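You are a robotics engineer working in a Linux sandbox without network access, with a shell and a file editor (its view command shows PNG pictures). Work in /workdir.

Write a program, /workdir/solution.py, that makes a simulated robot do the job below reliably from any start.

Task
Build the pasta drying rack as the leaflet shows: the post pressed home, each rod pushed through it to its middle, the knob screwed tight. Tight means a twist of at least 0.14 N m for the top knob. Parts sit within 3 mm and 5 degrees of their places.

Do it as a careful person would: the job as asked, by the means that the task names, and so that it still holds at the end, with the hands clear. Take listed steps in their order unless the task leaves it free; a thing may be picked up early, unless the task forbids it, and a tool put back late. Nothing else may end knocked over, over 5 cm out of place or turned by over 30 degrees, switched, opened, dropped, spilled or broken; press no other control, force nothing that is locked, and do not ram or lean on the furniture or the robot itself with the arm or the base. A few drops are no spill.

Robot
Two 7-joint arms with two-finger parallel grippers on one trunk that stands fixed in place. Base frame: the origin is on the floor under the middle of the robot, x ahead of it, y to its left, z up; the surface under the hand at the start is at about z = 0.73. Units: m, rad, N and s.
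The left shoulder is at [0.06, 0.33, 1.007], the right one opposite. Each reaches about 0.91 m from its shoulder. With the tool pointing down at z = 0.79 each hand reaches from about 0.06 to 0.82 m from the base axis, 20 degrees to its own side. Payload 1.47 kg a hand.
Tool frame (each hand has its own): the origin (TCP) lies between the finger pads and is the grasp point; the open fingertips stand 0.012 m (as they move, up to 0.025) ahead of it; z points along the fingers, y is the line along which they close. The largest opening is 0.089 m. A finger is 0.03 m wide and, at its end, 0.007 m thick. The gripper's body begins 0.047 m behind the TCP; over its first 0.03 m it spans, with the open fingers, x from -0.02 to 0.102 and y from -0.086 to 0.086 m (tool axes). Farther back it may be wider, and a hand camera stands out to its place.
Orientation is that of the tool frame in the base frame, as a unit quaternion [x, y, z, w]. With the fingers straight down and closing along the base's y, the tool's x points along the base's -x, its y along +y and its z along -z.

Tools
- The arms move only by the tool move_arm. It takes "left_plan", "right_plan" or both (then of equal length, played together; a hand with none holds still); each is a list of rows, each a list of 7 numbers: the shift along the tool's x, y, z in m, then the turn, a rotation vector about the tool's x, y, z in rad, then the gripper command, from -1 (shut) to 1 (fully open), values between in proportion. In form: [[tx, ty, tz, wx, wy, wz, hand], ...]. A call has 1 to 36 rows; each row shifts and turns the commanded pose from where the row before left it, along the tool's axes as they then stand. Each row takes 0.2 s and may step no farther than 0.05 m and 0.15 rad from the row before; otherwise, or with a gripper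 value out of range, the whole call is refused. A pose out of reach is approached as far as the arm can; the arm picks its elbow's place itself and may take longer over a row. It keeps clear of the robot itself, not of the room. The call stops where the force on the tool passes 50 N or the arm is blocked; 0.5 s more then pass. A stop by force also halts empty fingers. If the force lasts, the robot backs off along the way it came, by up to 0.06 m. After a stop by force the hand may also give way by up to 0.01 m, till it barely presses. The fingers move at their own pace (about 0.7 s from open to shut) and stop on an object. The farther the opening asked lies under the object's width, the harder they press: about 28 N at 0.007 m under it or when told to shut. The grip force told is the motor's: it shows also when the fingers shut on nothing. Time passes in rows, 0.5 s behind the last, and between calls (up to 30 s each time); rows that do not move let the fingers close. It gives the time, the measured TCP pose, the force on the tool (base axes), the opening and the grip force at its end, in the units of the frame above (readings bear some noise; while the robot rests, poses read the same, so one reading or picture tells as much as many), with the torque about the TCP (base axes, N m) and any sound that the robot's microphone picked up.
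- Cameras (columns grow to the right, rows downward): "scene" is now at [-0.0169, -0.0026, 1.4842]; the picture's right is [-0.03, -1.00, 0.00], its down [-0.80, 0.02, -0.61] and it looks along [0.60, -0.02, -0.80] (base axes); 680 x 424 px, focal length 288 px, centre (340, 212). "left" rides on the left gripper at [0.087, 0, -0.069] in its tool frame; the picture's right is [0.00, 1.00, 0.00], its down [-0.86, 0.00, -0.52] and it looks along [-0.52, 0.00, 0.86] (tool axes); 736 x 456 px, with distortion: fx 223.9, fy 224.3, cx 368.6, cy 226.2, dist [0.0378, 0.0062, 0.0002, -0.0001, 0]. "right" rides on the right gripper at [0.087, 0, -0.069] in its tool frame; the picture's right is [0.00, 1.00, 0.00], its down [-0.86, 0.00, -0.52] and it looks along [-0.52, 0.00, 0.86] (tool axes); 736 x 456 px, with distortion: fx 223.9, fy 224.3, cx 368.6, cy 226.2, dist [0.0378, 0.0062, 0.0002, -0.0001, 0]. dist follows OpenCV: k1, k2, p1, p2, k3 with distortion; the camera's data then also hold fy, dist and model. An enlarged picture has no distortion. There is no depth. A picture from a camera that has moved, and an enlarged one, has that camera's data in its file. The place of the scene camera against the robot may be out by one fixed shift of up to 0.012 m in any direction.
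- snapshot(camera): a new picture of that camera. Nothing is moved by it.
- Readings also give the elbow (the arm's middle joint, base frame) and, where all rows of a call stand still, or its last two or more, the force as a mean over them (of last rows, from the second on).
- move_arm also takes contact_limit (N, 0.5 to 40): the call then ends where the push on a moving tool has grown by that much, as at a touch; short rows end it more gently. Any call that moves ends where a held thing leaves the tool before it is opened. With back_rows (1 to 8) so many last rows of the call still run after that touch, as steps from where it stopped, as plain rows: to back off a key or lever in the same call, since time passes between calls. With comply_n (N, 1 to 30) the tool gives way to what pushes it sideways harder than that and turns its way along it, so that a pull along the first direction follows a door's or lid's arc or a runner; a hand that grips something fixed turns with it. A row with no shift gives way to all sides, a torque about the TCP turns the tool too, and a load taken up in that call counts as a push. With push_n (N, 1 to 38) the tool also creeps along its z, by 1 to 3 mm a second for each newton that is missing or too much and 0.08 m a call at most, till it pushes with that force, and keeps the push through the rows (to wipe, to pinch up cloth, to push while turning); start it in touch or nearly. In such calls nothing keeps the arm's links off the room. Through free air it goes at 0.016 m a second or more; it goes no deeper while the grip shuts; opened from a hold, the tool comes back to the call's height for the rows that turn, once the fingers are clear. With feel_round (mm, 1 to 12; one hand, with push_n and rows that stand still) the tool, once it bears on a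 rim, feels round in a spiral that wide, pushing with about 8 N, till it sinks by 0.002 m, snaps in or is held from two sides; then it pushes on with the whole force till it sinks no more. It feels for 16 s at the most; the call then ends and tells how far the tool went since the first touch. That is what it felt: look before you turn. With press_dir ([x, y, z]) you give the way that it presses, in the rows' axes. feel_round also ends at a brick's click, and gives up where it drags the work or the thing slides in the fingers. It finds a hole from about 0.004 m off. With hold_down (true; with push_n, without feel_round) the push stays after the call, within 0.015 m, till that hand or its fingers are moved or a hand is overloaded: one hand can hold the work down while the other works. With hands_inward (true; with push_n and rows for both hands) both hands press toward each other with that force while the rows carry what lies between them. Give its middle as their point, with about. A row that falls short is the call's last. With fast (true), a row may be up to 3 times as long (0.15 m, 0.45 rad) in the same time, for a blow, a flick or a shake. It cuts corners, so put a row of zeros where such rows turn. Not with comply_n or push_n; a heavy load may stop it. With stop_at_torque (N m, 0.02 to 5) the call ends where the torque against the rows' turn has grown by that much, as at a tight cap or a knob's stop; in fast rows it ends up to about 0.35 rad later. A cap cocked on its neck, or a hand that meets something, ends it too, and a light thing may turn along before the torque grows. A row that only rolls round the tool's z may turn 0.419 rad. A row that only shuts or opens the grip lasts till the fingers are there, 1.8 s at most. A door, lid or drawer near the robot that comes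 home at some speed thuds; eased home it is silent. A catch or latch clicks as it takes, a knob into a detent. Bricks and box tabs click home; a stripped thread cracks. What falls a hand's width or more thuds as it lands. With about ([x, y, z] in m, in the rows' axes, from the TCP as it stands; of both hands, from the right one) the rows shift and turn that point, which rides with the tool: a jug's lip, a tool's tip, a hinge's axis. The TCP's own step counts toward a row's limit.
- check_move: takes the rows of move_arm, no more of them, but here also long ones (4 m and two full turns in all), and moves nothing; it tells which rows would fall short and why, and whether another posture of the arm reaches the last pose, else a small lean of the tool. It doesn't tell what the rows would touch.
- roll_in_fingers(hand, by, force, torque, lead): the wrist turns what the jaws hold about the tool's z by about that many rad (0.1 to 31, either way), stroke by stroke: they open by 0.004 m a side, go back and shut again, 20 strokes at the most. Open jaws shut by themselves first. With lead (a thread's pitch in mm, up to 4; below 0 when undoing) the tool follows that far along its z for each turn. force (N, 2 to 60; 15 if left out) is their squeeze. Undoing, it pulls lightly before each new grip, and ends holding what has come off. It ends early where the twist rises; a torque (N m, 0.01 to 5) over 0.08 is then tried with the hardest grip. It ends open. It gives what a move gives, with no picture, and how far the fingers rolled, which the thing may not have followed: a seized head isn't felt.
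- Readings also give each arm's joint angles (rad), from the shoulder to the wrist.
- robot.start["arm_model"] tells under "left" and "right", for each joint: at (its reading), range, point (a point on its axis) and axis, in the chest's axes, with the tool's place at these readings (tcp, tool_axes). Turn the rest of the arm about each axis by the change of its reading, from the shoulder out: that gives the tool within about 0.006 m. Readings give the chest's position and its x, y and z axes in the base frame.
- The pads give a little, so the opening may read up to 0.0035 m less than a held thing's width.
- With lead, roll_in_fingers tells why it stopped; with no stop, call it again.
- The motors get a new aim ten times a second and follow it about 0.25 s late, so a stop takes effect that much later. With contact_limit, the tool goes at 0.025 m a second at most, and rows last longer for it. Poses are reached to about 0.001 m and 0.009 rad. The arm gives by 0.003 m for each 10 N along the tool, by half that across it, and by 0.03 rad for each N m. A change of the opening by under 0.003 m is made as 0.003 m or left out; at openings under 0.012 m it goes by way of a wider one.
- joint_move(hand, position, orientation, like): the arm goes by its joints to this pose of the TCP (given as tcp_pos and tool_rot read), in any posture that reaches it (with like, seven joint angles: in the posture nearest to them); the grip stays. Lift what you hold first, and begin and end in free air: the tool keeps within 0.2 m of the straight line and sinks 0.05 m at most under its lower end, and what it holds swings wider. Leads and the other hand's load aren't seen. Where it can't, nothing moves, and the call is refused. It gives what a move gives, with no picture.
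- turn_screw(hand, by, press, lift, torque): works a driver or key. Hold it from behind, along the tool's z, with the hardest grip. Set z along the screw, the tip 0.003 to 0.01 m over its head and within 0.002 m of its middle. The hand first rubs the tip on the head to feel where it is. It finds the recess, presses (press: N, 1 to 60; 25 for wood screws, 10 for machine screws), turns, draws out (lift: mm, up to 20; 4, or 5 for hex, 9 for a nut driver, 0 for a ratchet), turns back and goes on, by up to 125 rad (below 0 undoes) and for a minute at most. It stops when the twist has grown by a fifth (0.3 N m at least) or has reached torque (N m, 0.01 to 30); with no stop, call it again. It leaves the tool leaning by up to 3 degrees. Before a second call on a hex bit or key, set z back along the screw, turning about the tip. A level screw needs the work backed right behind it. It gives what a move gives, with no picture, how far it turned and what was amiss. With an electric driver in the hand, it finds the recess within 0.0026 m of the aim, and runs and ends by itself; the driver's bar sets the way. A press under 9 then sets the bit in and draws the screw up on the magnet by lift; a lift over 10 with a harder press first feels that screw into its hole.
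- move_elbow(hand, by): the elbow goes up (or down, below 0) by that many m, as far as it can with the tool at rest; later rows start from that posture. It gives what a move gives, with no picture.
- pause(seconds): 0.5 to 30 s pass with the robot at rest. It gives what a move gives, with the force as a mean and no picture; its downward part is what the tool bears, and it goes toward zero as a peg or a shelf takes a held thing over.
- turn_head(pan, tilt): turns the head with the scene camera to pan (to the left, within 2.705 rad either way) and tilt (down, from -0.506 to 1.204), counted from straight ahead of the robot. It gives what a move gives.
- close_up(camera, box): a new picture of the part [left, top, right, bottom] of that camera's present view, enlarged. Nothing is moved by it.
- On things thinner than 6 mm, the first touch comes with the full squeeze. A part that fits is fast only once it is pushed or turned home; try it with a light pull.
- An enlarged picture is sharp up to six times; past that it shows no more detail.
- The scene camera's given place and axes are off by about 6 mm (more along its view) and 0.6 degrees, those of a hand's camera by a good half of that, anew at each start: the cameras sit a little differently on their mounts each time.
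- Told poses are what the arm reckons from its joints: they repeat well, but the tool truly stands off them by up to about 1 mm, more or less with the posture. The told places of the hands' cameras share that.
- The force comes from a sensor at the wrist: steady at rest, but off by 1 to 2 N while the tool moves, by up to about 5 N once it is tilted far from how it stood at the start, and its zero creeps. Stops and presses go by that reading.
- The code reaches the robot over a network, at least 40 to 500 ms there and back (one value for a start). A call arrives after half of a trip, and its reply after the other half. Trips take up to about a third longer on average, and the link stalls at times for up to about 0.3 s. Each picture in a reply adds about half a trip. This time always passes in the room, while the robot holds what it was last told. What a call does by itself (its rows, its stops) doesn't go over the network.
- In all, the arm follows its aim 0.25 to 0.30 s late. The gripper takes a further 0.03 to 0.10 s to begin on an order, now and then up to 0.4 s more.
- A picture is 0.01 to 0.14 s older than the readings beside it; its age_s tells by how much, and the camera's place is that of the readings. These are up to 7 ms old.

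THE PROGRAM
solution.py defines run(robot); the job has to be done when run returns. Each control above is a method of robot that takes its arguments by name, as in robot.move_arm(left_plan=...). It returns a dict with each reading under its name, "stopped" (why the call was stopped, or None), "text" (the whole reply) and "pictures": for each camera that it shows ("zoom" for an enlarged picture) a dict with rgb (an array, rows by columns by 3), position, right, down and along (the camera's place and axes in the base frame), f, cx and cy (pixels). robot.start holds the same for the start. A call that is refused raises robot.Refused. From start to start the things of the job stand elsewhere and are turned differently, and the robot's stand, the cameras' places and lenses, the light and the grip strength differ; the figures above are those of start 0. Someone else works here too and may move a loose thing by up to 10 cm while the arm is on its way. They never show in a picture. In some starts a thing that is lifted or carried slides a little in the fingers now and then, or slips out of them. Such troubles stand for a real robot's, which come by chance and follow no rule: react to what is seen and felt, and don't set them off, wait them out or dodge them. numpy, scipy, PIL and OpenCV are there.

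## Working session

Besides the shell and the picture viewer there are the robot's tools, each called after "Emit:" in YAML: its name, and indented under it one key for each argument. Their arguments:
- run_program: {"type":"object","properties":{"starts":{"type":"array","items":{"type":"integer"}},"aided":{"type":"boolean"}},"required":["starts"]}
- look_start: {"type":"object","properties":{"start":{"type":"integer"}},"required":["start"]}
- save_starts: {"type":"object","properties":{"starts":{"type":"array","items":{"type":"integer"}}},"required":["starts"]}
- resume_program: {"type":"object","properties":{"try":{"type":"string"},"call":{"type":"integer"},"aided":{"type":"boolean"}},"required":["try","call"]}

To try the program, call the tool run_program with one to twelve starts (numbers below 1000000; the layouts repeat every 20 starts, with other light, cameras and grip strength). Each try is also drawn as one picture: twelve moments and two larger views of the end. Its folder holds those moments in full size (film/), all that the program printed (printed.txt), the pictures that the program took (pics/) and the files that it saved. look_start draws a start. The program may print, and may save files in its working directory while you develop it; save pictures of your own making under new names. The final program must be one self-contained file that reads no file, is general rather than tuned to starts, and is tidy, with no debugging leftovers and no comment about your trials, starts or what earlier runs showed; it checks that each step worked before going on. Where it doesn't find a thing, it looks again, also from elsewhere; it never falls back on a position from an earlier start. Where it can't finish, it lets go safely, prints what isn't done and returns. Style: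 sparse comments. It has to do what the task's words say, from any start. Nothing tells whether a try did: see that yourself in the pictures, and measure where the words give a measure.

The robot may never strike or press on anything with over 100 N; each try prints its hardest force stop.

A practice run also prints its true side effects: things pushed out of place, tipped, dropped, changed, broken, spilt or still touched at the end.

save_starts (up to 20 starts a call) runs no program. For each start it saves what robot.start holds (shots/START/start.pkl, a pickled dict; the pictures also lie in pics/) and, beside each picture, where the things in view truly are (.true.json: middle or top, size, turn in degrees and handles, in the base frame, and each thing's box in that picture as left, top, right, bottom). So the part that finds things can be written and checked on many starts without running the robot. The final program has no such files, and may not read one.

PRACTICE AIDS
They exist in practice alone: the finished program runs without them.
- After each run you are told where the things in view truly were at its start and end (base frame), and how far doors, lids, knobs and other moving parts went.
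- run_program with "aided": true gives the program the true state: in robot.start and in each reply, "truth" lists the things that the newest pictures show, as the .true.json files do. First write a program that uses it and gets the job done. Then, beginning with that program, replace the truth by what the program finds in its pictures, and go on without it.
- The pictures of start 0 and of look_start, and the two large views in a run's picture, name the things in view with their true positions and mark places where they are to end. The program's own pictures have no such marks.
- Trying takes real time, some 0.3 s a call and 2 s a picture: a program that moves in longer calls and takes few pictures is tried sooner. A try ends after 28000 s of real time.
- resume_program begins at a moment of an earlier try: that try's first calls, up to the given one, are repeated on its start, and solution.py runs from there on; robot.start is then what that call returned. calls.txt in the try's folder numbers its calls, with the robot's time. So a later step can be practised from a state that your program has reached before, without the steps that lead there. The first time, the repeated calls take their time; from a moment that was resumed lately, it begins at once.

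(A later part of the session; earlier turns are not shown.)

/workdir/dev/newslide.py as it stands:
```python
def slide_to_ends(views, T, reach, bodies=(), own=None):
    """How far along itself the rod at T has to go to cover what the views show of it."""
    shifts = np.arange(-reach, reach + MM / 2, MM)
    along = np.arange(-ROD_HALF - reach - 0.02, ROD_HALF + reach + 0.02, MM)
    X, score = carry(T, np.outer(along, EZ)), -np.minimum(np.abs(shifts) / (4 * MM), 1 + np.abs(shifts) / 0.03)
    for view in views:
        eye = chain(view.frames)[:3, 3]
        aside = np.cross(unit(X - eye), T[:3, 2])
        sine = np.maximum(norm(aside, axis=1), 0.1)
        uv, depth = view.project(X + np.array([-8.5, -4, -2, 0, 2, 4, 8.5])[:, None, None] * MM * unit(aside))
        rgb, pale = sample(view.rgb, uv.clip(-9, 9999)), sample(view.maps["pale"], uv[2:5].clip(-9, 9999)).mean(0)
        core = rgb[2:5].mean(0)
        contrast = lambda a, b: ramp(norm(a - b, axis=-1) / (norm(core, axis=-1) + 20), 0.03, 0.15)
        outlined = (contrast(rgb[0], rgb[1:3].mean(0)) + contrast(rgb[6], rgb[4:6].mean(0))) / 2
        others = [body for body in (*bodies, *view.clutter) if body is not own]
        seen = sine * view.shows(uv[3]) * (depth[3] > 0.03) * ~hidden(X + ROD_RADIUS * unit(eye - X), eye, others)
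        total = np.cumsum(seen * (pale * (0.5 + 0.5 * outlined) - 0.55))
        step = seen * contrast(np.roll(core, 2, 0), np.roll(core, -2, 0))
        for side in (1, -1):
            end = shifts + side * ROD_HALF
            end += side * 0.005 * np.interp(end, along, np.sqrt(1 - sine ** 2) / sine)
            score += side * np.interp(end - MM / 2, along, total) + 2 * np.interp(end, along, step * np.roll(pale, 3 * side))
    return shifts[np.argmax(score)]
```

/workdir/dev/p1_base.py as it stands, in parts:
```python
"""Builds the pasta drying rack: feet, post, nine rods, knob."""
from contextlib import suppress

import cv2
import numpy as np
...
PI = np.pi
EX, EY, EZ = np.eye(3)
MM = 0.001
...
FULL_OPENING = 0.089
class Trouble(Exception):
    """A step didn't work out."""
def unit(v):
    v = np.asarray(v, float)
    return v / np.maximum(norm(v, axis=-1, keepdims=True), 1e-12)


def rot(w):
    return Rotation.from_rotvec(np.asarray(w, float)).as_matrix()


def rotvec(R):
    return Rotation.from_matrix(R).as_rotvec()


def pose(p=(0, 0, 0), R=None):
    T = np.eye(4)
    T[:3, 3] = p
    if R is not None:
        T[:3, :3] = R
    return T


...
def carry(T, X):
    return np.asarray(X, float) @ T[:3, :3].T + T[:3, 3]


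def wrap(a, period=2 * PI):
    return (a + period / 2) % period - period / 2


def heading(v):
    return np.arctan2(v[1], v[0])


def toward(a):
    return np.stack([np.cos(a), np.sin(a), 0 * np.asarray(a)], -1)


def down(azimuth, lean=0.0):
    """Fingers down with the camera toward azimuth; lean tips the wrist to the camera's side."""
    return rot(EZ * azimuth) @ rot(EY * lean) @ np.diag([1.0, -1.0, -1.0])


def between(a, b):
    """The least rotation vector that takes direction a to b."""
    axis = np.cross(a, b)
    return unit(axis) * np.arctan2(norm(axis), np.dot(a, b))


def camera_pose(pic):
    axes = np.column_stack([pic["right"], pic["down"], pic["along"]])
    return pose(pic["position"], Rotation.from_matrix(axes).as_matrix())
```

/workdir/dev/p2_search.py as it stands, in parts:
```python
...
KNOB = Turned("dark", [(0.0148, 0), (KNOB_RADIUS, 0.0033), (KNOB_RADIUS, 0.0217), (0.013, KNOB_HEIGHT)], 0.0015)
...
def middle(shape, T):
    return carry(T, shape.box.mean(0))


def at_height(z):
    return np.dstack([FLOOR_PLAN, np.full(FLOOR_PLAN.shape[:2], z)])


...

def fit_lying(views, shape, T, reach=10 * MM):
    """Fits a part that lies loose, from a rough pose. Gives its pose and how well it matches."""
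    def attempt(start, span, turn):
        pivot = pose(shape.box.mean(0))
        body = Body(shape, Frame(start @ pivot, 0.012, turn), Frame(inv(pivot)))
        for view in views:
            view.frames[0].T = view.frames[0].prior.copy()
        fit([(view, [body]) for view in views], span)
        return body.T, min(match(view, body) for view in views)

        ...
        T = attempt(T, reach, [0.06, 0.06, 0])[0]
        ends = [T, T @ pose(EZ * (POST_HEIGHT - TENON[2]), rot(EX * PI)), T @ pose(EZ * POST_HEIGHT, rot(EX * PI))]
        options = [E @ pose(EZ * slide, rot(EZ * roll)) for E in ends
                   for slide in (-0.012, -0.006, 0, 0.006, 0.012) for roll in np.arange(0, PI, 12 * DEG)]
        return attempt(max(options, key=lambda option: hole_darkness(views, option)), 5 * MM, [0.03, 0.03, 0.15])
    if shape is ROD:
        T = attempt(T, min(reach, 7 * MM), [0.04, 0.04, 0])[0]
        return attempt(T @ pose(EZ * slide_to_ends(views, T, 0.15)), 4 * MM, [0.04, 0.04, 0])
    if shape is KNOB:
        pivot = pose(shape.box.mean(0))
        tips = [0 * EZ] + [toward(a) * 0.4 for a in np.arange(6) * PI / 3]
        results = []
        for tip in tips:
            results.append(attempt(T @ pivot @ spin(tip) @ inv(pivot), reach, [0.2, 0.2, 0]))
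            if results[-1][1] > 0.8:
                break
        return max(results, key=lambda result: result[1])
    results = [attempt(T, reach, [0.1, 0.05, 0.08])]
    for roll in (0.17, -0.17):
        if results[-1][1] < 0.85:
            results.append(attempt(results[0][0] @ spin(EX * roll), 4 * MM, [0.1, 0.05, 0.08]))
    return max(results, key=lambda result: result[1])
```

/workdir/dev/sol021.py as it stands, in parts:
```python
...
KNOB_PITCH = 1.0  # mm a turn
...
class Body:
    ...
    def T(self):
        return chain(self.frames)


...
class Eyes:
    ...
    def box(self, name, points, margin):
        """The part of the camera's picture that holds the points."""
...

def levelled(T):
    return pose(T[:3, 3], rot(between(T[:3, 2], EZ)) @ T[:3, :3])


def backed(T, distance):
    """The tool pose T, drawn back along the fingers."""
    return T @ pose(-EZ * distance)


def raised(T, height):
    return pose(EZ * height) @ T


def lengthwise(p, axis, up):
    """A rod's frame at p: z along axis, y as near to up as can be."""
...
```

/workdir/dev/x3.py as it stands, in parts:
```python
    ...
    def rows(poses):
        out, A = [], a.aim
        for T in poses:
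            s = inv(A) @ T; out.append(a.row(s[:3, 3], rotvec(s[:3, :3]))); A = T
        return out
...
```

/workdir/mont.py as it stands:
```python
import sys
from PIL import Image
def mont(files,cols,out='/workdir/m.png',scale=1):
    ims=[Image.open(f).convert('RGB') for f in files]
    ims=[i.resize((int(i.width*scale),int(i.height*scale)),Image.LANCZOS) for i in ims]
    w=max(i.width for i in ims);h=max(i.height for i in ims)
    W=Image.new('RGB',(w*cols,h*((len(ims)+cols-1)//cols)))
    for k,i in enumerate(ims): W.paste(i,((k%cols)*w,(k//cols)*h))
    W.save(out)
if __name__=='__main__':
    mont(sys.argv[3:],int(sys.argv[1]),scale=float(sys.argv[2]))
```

```bash
cd /workdir && python3 - <<'E'
import json,glob,numpy as np
for s in range(20):
    f=glob.glob(f'shots/{s}/pics/*scene*.true.json')[0]
    t=json.load(open(f))
    if s==0: print(json.dumps(t)[:1500])
    items=t if isinstance(t,list) else t.get('things',t)
    out=[]
    rods=[x for x in items if 'drying rod' in x['name']]
    for x in items:
        if 'drying rod' in x['name']: continue
        c=x.get('centre') or x.get('middle')
        out.append(f"{x['name'].split()[0][:5]}{x['name'].split()[-1][:1]}({c[0]:.2f},{c[1]:.2f}|{x.get('turn',x.get('yaw',''))})")
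    print(s,' '.join(out))
E
python3 mont.py 2 1 runs/021_start2/film/11_2100s.png runs/021_start2/film/06_703s.png; cat dev/slips.py | head -50
```

```text
{"time_s": 0.0, "things": [{"name": "lower rack foot", "centre": [0.62, -0.104, 0.745], "size": [0.24, 0.046, 0.03], "yaw": -96.0, "tilt": 0, "foot_top_z": [0.73, 0.76], "box": [330, 182, 402, 201]}, {"name": "notched cross foot", "centre": [0.637, -0.467, 0.751], "size": [0.046, 0.24, 0.03], "yaw": 111.0, "tilt": 5, "foot_top_z": [0.73, 0.772], "box": [445, 158, 501, 214]}, {"name": "drying rod", "centre": [0.59, 0.364, 0.754], "size": [0.3, 0.012, 0.012], "yaw": 0.0, "tilt": 11, "foot_top_z": [0.747, 0.761], "box": [211, 166, 234, 238]}, {"name": "drying rod", "centre": [0.59, 0.334, 0.754], "size": [0.3, 0.012, 0.012], "yaw": 0.0, "tilt": 11, "foot_top_z": [0.747, 0.761], "box": [221, 166, 243, 238]}, {"name": "drying rod", "centre": [0.59, 0.304, 0.754], "size": [0.3, 0.012, 0.012], "yaw": 0.0, "tilt": 11, "foot_top_z": [0.747, 0.761], "box": [231, 165, 251, 238]}, {"name": "drying rod", "centre": [0.59, 0.274, 0.754], "size": [0.3, 0.012, 0.012], "yaw": 0.0, "tilt": 11, "foot_top_z": [0.747, 0.761], "box": [241, 165, 260, 238]}, {"name": "drying rod", "centre": [0.59, 0.244, 0.754], "size": [0.3, 0.012, 0.012], "yaw": 0.0, "tilt": 11, "foot_top_z": [0.747, 0.761], "box": [251, 165, 267, 238]}, {"name": "drying rod", "centre": [0.59, 0.214, 0.754], "size": [0.3, 0.012, 0.012], "yaw": 0.0, "tilt": 11, "foot_top_z": [0.747, 0.761], "box": [261, 165, 276, 237]}, {"name": "drying rod", "centre": [0.59, 0.186, 0.754], "size": [0.3, 0.012, 0.012], "yaw": 0.0, "tilt": 11, "foot_
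0 lowerf(0.62,-0.10|-96.0) notchf(0.64,-0.47|111.0) drillp(0.61,-0.31|-90.0) topk(0.43,-0.39|50.0) rodb(0.59,0.24|-90.0) postb(0.60,-0.34|-90.0)
1 lowerf(0.48,0.03|-97.0) notchf(0.51,-0.37|-54.0) drillp(0.46,-0.21|-90.0) topk(0.29,-0.15|-88.0) rodb(0.44,0.34|-90.0) postb(0.46,-0.24|-90.0)
2 lowerf(0.66,-0.12|-86.0) notchf(0.61,-0.53|-7.0) drillp(0.66,-0.36|-90.0) topk(0.49,-0.47|137.0) postb(0.66,-0.40|-90.0) rodb(0.64,0.20|-90.0)
3 lowerf(0.51,-0.07|-92.0) notchf(0.49,-0.47|-166.0) drillp(0.51,-0.31|-90.0) topk(0.40,-0.42|-79.0) rodb(0.49,0.24|-90.0) postb(0.51,-0.34|-90.0) pastal(0.82,-0.07|-90.0)
4 lowerf(0.62,-0.14|-95.0) notchf(0.70,-0.55|82.0) drillp(0.61,-0.41|-90.0) topk(0.43,-0.58|-77.0) rodb(0.59,0.14|-90.0) postb(0.60,-0.45|-90.0)
5 lowerf(0.62,-0.13|-85.0) notchf(0.65,-0.54|76.0) drillp(0.59,-0.36|-89.0) topk(0.53,-0.42|-45.0) rodb(0.59,0.20|-90.0) postb(0.59,-0.40|-89.0)
6 lowerf(0.57,0.06|-95.0) notchf(0.47,-0.36|-90.0) drillp(0.56,-0.21|-90.0) topk(0.58,-0.27|-2.0) rodb(0.54,0.34|-90.0) postb(0.56,-0.24|-90.0)
7 lowerf(0.52,-0.10|-89.0) notchf(0.52,-0.42|-90.0) drillp(0.48,-0.33|-90.0) topk(0.35,-0.45|-105.0) postb(0.48,-0.37|-90.0) rodb(0.49,0.24|-90.0) pastal(0.85,-0.04|-91.0)
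8 lowerf(0.64,-0.11|-90.0) notchf(0.49,-0.48|3.0) drillp(0.60,-0.32|-92.0) topk(0.45,-0.26|-104.0) rodb(0.59,0.24|-90.0) postb(0.59,-0.36|-92.0)
9 lowerf(0.52,-0.10|-100.0) notchf(0.55,-0.52|-79.0) drillp(0.51,-0.36|-90.0) topk(0.34,-0.51|-16.0) rodb(0.49,0.20|-90.0) postb(0.51,-0.40|-90.0)
10 lowerf(0.62,-0.06|-86.0) notchf(0.65,-0.40|-90.0) drillp(0.61,-0.31|-90.0) topk(0.66,-0.48|-152.0) rodb(0.59,0.24|-90.0) postb(0.60,-0.34|-90.0)
11 lowerf(0.57,-0.08|-87.0) notchf(0.54,-0.47|159.0) drillp(0.56,-0.31|-90.0) topk(0.38,-0.40|-111.0) rodb(0.54,0.24|-90.0) postb(0.56,-0.34|-90.0)
12 lowerf(0.64,-0.06|-92.0) notchf(0.68,-0.45|70.0) drillp(0.60,-0.32|-89.0) topk(0.47,-0.38|-41.0) rodb(0.59,0.24|-90.0) postb(0.59,-0.36|-89.0)
13 lowerf(0.69,-0.04|-89.0) notchf(0.71,-0.48|-73.0) drillp(0.65,-0.32|-91.0) topk(0.49,-0.44|142.0) rodb(0.64,0.24|-90.0) postb(0.64,-0.35|-91.0)
14 lowerf(0.57,-0.05|-173.0) notchf(0.65,-0.48|104.0) drillp(0.56,-0.31|-90.0) topk(0.48,-0.48|71.0) rodb(0.54,0.24|-90.0) postb(0.56,-0.34|-90.0)
15 lowerf(0.57,-0.06|-91.0) notchf(0.56,-0.48|-133.0) drillp(0.56,-0.31|-90.0) topk(0.48,-0.25|-62.0) rodb(0.54,0.24|-90.0)
16 lowerf(0.67,-0.17|-95.0) notchf(0.58,-0.50|107.0) drillp(0.66,-0.41|-90.0) topk(0.49,-0.35|-12.0) rodb(0.64,0.14|-90.0) postb(0.66,-0.45|-90.0)
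17 lowerf(0.56,-0.04|-101.0) notchf(0.59,-0.40|-90.0) drillp(0.56,-0.31|-90.0) topk(0.49,-0.48|154.0) postb(0.56,-0.34|-90.0) rodb(0.54,0.24|-90.0) pastal(0.87,-0.07|-90.0)
18 lowerf(0.57,-0.08|-89.0) notchf(0.48,-0.53|86.0) drillp(0.56,-0.36|-90.0) topk(0.43,-0.42|143.0) rodb(0.54,0.20|-90.0) postb(0.56,-0.40|-90.0)
19 lowerf(0.62,-0.03|97.0) notchf(0.64,-0.42|-130.0) drillp(0.61,-0.26|-90.0) topk(0.43,-0.39|-135.0) rodb(0.59,0.29|-90.0) postb(0.60,-0.29|-90.0)
import re,sys,glob,numpy as np
for d in sorted(glob.glob('runs/%s_*'%sys.argv[1])):
    step='';n=0
    for l in open(d+'/log.txt'):
        m=re.match(r'#(\d+)',l)
        if m:n=int(m.group(1))
        if l.startswith('== step'): step=l.split(' after')[0][8:]
        m=re.search(r'(held moved|in hand) \[([^\]]*)\]',l)
        if m:
            v=np.array(m.group(2).split(),float)
            if np.abs(v[:3]).max()>3.5 or np.abs(v[3:]).max()>1.6: print(d[5:],step,n,m.group(1),v)
        if 'left the tool' in l or 'TROUBLE' in l: print(d[5:],step,n,l.strip()[:130] if 'TROUBLE' in l else 'LEFT TOOL '+re.search(r'p=\[[^\]]*\]',l).group(0)+re.search(r'in row \d+',l).group(0)+re.search(r' n=\d+',l).group(0))
```

View /workdir/m.png

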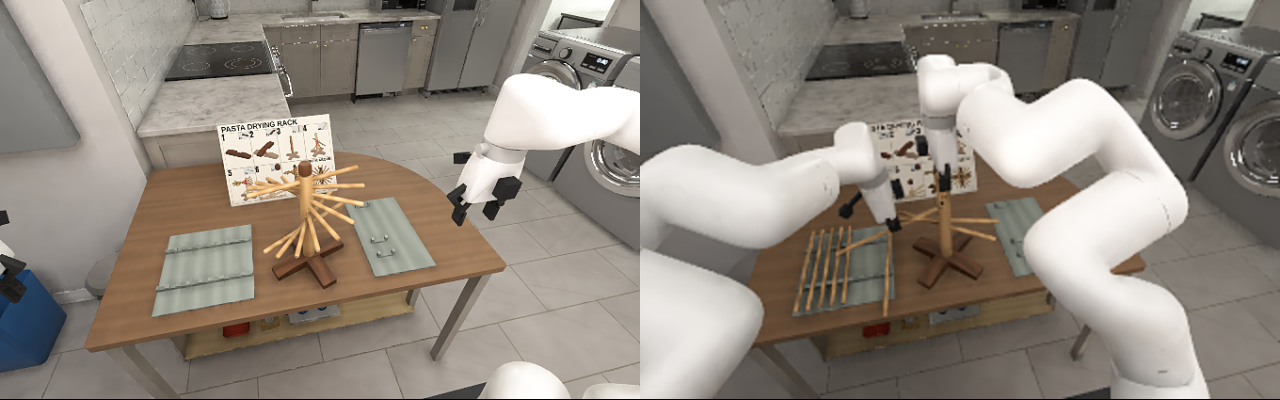

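```bash
cd /workdir && cat dev/t5.py; cat dev/draw.py; for s in 2 11 14; do grep -E 'p=\[0.39, -?0.45' runs/021_start$s/log.txt | grep -oE ' [LR] n=.*F=\[[^]]*\]' | sed 's/n=.*F=//' | tail -4 | tr '\n' ' '; echo; done; grep -h 'check' runs/022_start0/log.txt | cut -c1-260 | head -12
```

```text
from ds import *
m=load_mod('/workdir/dev/sol021.py')
g=m.__dict__
exec(open('newslide.py').read(),g)
import time
res=[]
for tag,job,k,pics,true,got in offsets(m,sorted(glob.glob('/workdir/runs/021_*'))):
    rod=job.rods[k]; views=[view_of(m,job,n,p,pics[0][1]) for n,p in pics]
    row=[]
    for vs in (views,views[1:],views[:1]):
        for e in (0,0.008,-0.02):
            rod.frames[2].T=m.hanging(true)@m.pose(m.EZ*e)
            row.append((e+m.slide_to_ends(vs,rod.T,0.06,[b for b in job.built],rod))*1000)
    res.append(row)
    if np.abs(row[:6]).max()>2.5: print(tag,k,round(true*1000),np.round(row,1))
res=np.array(res); print(len(res),'median',np.median(res,0).round(2),'\nbad',(np.abs(res)>2.5).sum(0),'\nsd',np.array([r[np.abs(r)<3].std() for r in res.T]).round(2))
def draw(view, bodies, name=None, marks=True):
    im = np.clip(view.rgb, 0, 255).astype(np.uint8).copy()
    for body in bodies:
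        e = find_edges(view, body, bodies + view.clutter, 0.7 * MM, False)
        if not e: continue
        r, X, uv, d = residuals(view, body, e)
        ok = (np.abs(r) < np.hypot(1.0, 0.5 * MM * e['scale'])) & (e['weight'] > 0.3)
        for p, o in zip(uv, ok):
            cv2.circle(im, (int(round(p[0] * 8)), int(round(p[1] * 8))), 8, (0, 255, 0) if o else (255, 0, 0), -1, cv2.LINE_AA, 3)
    if name: cv2.imwrite(name, im[..., ::-1], [cv2.IMWRITE_JPEG_QUALITY, 88])
    return im
def sheet(ims, cols=2, scale=1, out='/workdir/m.png'):
    w = max(i.shape[1] for i in ims); h = max(i.shape[0] for i in ims)
    W = np.zeros((h * ((len(ims) + cols - 1) // cols), w * cols, 3), np.uint8)
    for k, i in enumerate(ims): W[(k // cols) * h:, (k % cols) * w:][:i.shape[0], :i.shape[1]] = i
    cv2.imwrite(out, cv2.resize(W, None, fx=scale, fy=scale, interpolation=cv2.INTER_AREA)[..., ::-1])
def six(T): return np.round(np.r_[T[:3, 3] * 1000, rotvec(T[:3, :3]) / DEG], 2)
 R [-1.0, 1.0, -0.2] 
 R [-0.2, -0.2, 0.3] 
grep: runs/022_start0/log.txt: No such file or directory
```

```bash
cd /workdir && cat > /tmp/hb.py <<'E'
import pickle,numpy as np,cv2
from scipy.spatial.transform import Rotation as R
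S=pickle.load(open('shots/3/start.pkl','rb'))
pic=S['pictures']['scene']; k=3
im=cv2.resize(pic['rgb'][...,::-1],None,fx=k,fy=k,interpolation=cv2.INTER_CUBIC)
A=np.array([pic['right'],pic['down'],pic['along']]); p=np.array(pic['position'])
HAND=[(0.08,0,-0.07,0.032),(0.04,0,-0.09,0.035),(0,0,-0.085,0.05),(0,0,-0.13,0.048),(0,0,-0.18,0.048),(0,0,-0.24,0.06)]
for h in ('left','right'):
    t=np.array(S[h+'_tcp_pos']); Q=R.from_quat(S[h+'_tool_rot']).as_matrix(); side=0.0445
    B=HAND+[(0,s*(side+o),z,r) for s in (1,-1) for o,z,r in ((0.002,0.008,0.017),(0.008,-0.02,0.02),(0.02,-0.055,0.025))]
    W=[(t+Q@b[:3],b[3]) for b in np.array(B)]
    w=t-0.247*Q[:,2]; d=(np.array([0.06,0.33*(1 if h=='left' else -1),0])-w)*[1,1,0]; d/=np.linalg.norm(d)
    W+=[(w+0.08*d,0.065),(w+0.18*d+[0,0,0.04],0.06)]
    for X,r in W:
        c=A@(X-p); cv2.circle(im,tuple(int(v) for v in k*(np.array([pic['cx'],pic['cy']])+pic['f']*c[:2]/c[2])),int(k*pic['f']*r/c[2]),(0,0,255),1)
cv2.imwrite('m.png',im[:700,200:1900])
E
python3 /tmp/hb.py
```

```text
(no output)
```

View /workdir/m.png

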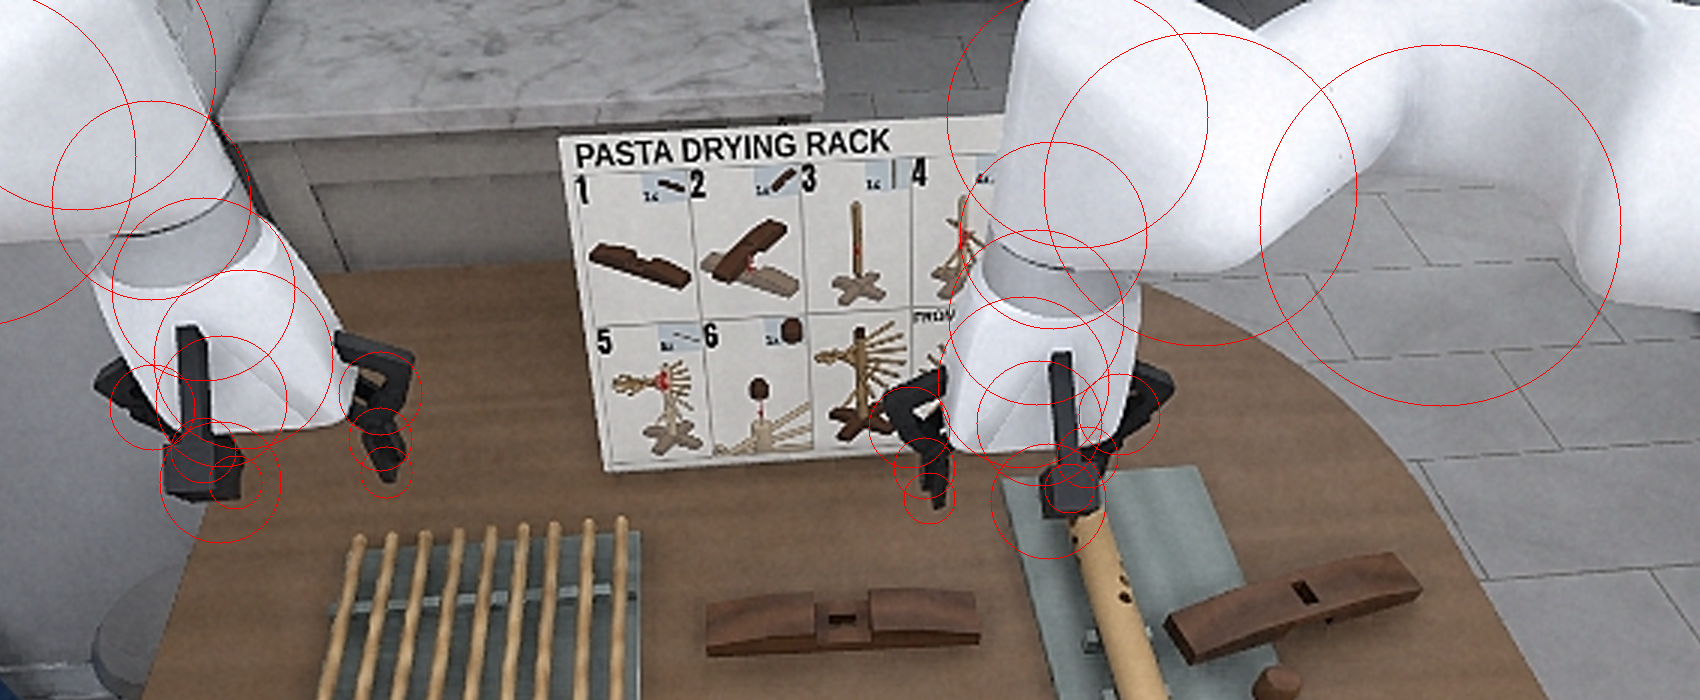

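```bash
cd /workdir && cp -r dev dev_old3 && python3 - <<'E'
import re
p='dev/p1_base.py'; s=open(p).read()
s=s.replace("from contextlib import suppress\n","from contextlib import suppress\nfrom itertools import islice, product\n")
s=s.replace("from scipy.spatial.transform import Rotation\n","from scipy.spatial.distance import cdist\nfrom scipy.spatial.transform import Rotation\n")
s=s.replace('''def camera_pose(pic):''','''def levelled(T):
    return pose(T[:3, 3], rot(between(T[:3, 2], EZ)) @ T[:3, :3])


def backed(T, distance):
    """The tool pose T, drawn back along the fingers."""
    return T @ pose(-EZ * distance)


def raised(T, height):
    return pose(EZ * height) @ T


def camera_pose(pic):''')
open(p,'w').write(s)

p='dev/p2_search.py'; s=open(p).read()
a=s.index('def slide_to_ends'); b=s.index('def fit_lying')
s=s[:a]+open('dev/newslide.py').read().rstrip()+"\n\n\n"+s[b:]
s=s.replace('''def at_height(z):''','''def beads(shape, T):
    """A string of balls (x, y, z, radius) along a part."""
    size = np.ptp(shape.box, axis=0)
    radius = np.median(size) / 2
    along = np.linspace(-1, 1, 16) * (size.max() / 2 - radius)
    return np.column_stack([middle(shape, T) + np.outer(along, T[:3, np.argmax(size)]), np.full(16, radius)])


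def at_height(z):''')
old=s[s.index('    if shape is KNOB:\n        pivot'):s.index('    results = [attempt(T, reach, [0.1, 0.05, 0.08])]')]
new='''    if shape is KNOB:
        results = []
        for tilt, count in ((0, 1), (PI, 1), (0.4, 6), (PI / 2, 12)):
            for way in toward(np.arange(count) * 2 * PI / count):
                results.append(attempt(pose(middle(shape, T), rot(way * tilt)) @ pose(-shape.box.mean(0)), reach, [0.2, 0.2, 0]))
            best = max(results, key=lambda result: result[1])
            if best[1] > 0.8 and tilt:
                break
        return best
'''
s=s.replace(old,new)
open(p,'w').write(s)
E
cat > dev/p3_arm.py <<'E'
# Balls (x, y, z, radius) round the gripper's body, its camera and the wrist, in the tool frame.
HAND = [(0.08, 0, -0.07, 0.03), (0.04, 0, -0.09, 0.035), (0, 0.025, -0.09, 0.04), (0, -0.025, -0.09, 0.04),
        (0, 0, -0.13, 0.05), (0, 0, -0.18, 0.05), (0, 0, -0.24, 0.06)]
FINGER = [(0.002, 0.008, 0.017), (0.008, -0.02, 0.02), (0.022, -0.055, 0.025)]


class Arm:
    """One arm: keeps the commanded pose and turns goals into rows."""

    def __init__(self, robot, side):
        self.robot, self.side = robot, side
        model = robot.start["arm_model"][side]
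        self.shoulder = np.add(model["point"][0], robot.start["chest position"])
        self.roll_sign = np.sign(np.dot(model["axis"][6], model["tool_axes"][2]))
        self.heard = []
        self.read(robot.start)
        self.aim = self.tcp.copy()
        self.width = FULL_OPENING
        self.load = self.source = None  # the loose part it carries, in the tool frame, and where it took it

    def read(self, reply):
        get = lambda name: reply[f"{self.side}_{name}"]
        self.tcp = pose(get("tcp_pos"), Rotation.from_quat(get("tool_rot")).as_matrix())
        self.force = np.array(reply.get(f"{self.side}_mean force", get("contact_force")))
        self.opening = get("opening")
        self.joints = np.array(get("joint angles"))
        self.heard += [line for line in reply["text"].splitlines() if line.startswith("heard")]
        return reply["stopped"]

    def outward(self, p):
        return heading(np.asarray(p) - self.shoulder)

    def balls(self, T):
        """What the hand, its load and the forearm take up with the tool at T."""
        half = max(self.width, self.opening) / 2
        balls = np.array(HAND + [(0, s * (half + y), z, radius) for y, z, radius in FINGER for s in (1, -1)])
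        if self.load:
            balls = np.vstack([balls, beads(self.load.shape, self.load.T)])
        wrist = backed(T, 0.24)[:3, 3]
        back = -toward(self.outward(wrist))
        return np.vstack([np.column_stack([carry(T, balls[:, :3]), balls[:, 3]]),
                          [*(wrist + 0.08 * back), 0.07], [*(wrist + 0.18 * back + 0.04 * EZ), 0.06]])

    def path(self, A, B, step, turn):
        """Poses from A to B; the wrist rolls the way that keeps it off its limit."""
        swing = between(A[:3, 2], B[:3, 2])
        roll = heading((rot(swing) @ A[:3, :3]).T @ B[:3, 0])
        if abs(roll) > 1.2:
            sweep = wrap(self.outward(B[:3, 3]) - self.outward(self.tcp[:3, 3]))
            done = heading((rot(between(self.tcp[:3, 2], A[:3, 2])) @ self.tcp[:3, :3]).T @ A[:3, 0])
            wrist = self.joints[6] * self.roll_sign + done + sweep
            roll = min(roll + np.array([0, 2 * PI, -2 * PI]), key=lambda r: abs(wrist + r) + 0.1 * abs(r))
        shift = B[:3, 3] - A[:3, 3]
        n = int(np.ceil(max(norm(shift) / step, np.hypot(norm(swing), roll) / turn) - 1e-6))
        return [pose(A[:3, 3] + shift * s, rot(swing * s) @ A[:3, :3] @ rot(EZ * roll * s))
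                for s in np.linspace(0, 1, n + 1)[1:]]

    def trace(self, goals, step, turn):
        return [T for A, B in zip([self.aim, *goals], goals) for T in self.path(A, B, step, turn)] or [goals[-1]]

    def plan(self, poses):
        hand = np.clip(2 * self.width / FULL_OPENING - 1, -1, 1)
        steps = [inv(A) @ B for A, B in zip([self.aim, *poses], poses)]
        return {f"{self.side}_plan": [[float(v) for v in (*S[:3, 3], *rotvec(S[:3, :3]), hand)] for S in steps]}

    def reaches(self, *goals):
        try:
            return "every row is in reach" in self.robot.check_move(**self.plan(self.trace(goals, 0.2, 0.7)[:36]))["text"]
        except self.robot.Refused:
            return False

    def play(self, poses, rest=0, **options):
        """Runs through poses; gives why it stopped, or None."""
        poses = list(poses) + [poses[-1]] * rest
        for first in range(0, len(poses), 36):
            part = poses[first:first + 36]
            stopped = self.read(self.robot.move_arm(**self.plan(part), **options))
            self.aim = self.tcp.copy() if stopped else part[-1]
            if stopped:
                return stopped
        return None

    def move(self, *goals, step=0.04, turn=0.14, **options):
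        return self.play(self.trace(goals, step, turn), **options)

    def press(self, poses, force, **options):
        """Runs through poses while pressing straight down."""
        self.play(poses, push_n=force, press_dir=[float(v) for v in -self.aim[2, :3]], **options)
        self.aim = self.tcp.copy()

    def miss(self, T):
        D = inv(T) @ self.tcp
        return norm(D[:3, 3]), norm(rotvec(D[:3, :3]))

    def go(self, *goals, **options):
        """A move through free air that has to arrive."""
        stopped = self.move(*goals, **options)
        for retries in (2, 1, 0):
            far, off = self.miss(goals[-1])
            if norm(self.force) > 12:
                self.aim = self.tcp.copy()
                self.move(pose(unit(self.force) * 0.01) @ self.aim)
                raise Trouble(f"the {self.side} hand has met something")
            if stopped or not retries or (far < 2 * MM and off < 0.015):
                break
            self.aim = self.tcp.copy()
            stopped = self.move(goals[-1], **options)
        if far > 5 * MM or off > 0.04:
            self.aim = self.tcp.copy()
            raise Trouble(f"the {self.side} hand fell short by {far:.3f} m ({stopped or 'out of reach'})")

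    def trim(self, goal, step=0.01):
        """A short, wary move that ends as near to goal as the arm can."""
        self.go(goal, step=step, rest=2, contact_limit=8)
        for _ in range(2):
            far, off = self.miss(goal)
            if far < 0.8 * MM and off < 0.008:
                break
            D = inv(goal) @ self.tcp
            self.aim = goal @ pose(0.6 * D[:3, 3], rot(0.6 * rotvec(D[:3, :3])))
            self.move(goal, rest=2, contact_limit=8)

    def take_posture(self, T, joints):
        """Goes to T by the joints, in the posture nearest to these."""
        with suppress(self.robot.Refused):
            self.read(self.robot.joint_move(hand=self.side, like=joints, position=T[:3, 3].tolist(),
                                            orientation=Rotation.from_matrix(T[:3, :3]).as_quat().tolist()))
        self.aim = self.tcp.copy()

    def roll(self, by, torque):
        """Turns the knob between the fingers. Gives whether the twist rose to the torque."""
        stopped = self.read(self.robot.roll_in_fingers(hand=self.side, by=by, torque=torque, lead=float(np.sign(by)) * KNOB_PITCH))
        self.aim, self.width = self.tcp.copy(), self.opening
        return "torque" in (stopped or "")

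    def grip(self, width):
        self.width = width
        self.play([self.aim])
        return self.opening

    def rest(self):
        self.read(self.robot.pause(seconds=0.5))
        self.aim = self.tcp.copy()


E
grep -n "joint_move" runs/021_start2/log.txt | head -8 | cut -c1-300; grep -h "feel_round" runs/021_*/log.txt | cut -c1-400 | head
```

```text
3:#2 t=7.3 joint_move L n=0  p=[0.3894, 0.451, 1.0501] F=[0.3, -0.2, 0.2] T=[0.03, 0.03, 0.0] op=0.0887/0.0 q=[0.8, -0.7, -0.8, 2.2, -0.5, 1.5, 0.2] ey=0.48 
5:#4 t=13.8 joint_move R n=0  p=[0.39, -0.4488, 1.0502] F=[-0.2, -0.4, 0.1] T=[0.06, -0.03, 0.01] op=0.0887/0.1 q=[0.9, -0.8, -0.8, 2.2, -0.6, 1.6, 0.2] ey=-0.50 
32:#26 t=44.8 joint_move R n=0  p=[0.3917, -0.4505, 1.0501] F=[-0.2, -0.1, 0.2] T=[0.0, -0.03, 0.02] op=0.0883/0.0 q=[0.8, -0.7, -0.8, 2.2, -0.5, 1.5, 0.2] ey=-0.48 
44:#38 t=68.1 joint_move L n=0  p=[0.3899, 0.4509, 1.0494] F=[0.3, -0.2, -0.2] T=[0.02, 0.01, -0.01] op=0.0887/0.1 q=[0.8, -0.8, -0.8, 2.2, -0.5, 1.5, 0.2] ey=0.48 
47:#41 t=77.9 joint_move R n=0  p=[0.6061, -0.1245, 0.9713] F=[-0.3, -0.6, 0.5] T=[0.1, -0.05, 0.02] op=0.0883/0.0 q=[-0.4, 0.6, 1.1, 1.5, -0.7, 1.4, -1.2] ey=-0.36 
59:#53 t=99.8 joint_move R n=0  p=[0.3914, -0.4491, 1.0498] F=[-0.6, -0.3, 0.2] T=[0.05, -0.09, 0.01] op=0.0883/0.0 q=[0.8, -0.7, -0.8, 2.2, -0.5, 1.5, 0.2] ey=-0.48 
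103:#80 t=145.1 joint_move R n=0  p=[0.3905, -0.4498, 1.0507] F=[-0.8, -0.3, 0.5] T=[0.05, -0.12, 0.02] op=0.062/0.1 q=[0.9, -0.8, -0.9, 2.2, -0.6, 1.6, 0.2] ey=-0.51 
146:#109 t=201.6 joint_move R n=0  p=[0.3897, -0.4512, 1.0507] F=[-0.5, -0.1, 0.6] T=[0.02, -0.07, 0.01] op=0.0887/0.1 q=[0.9, -0.8, -0.9, 2.2, -0.6, 1.6, 0.2] ey=-0.50 
```

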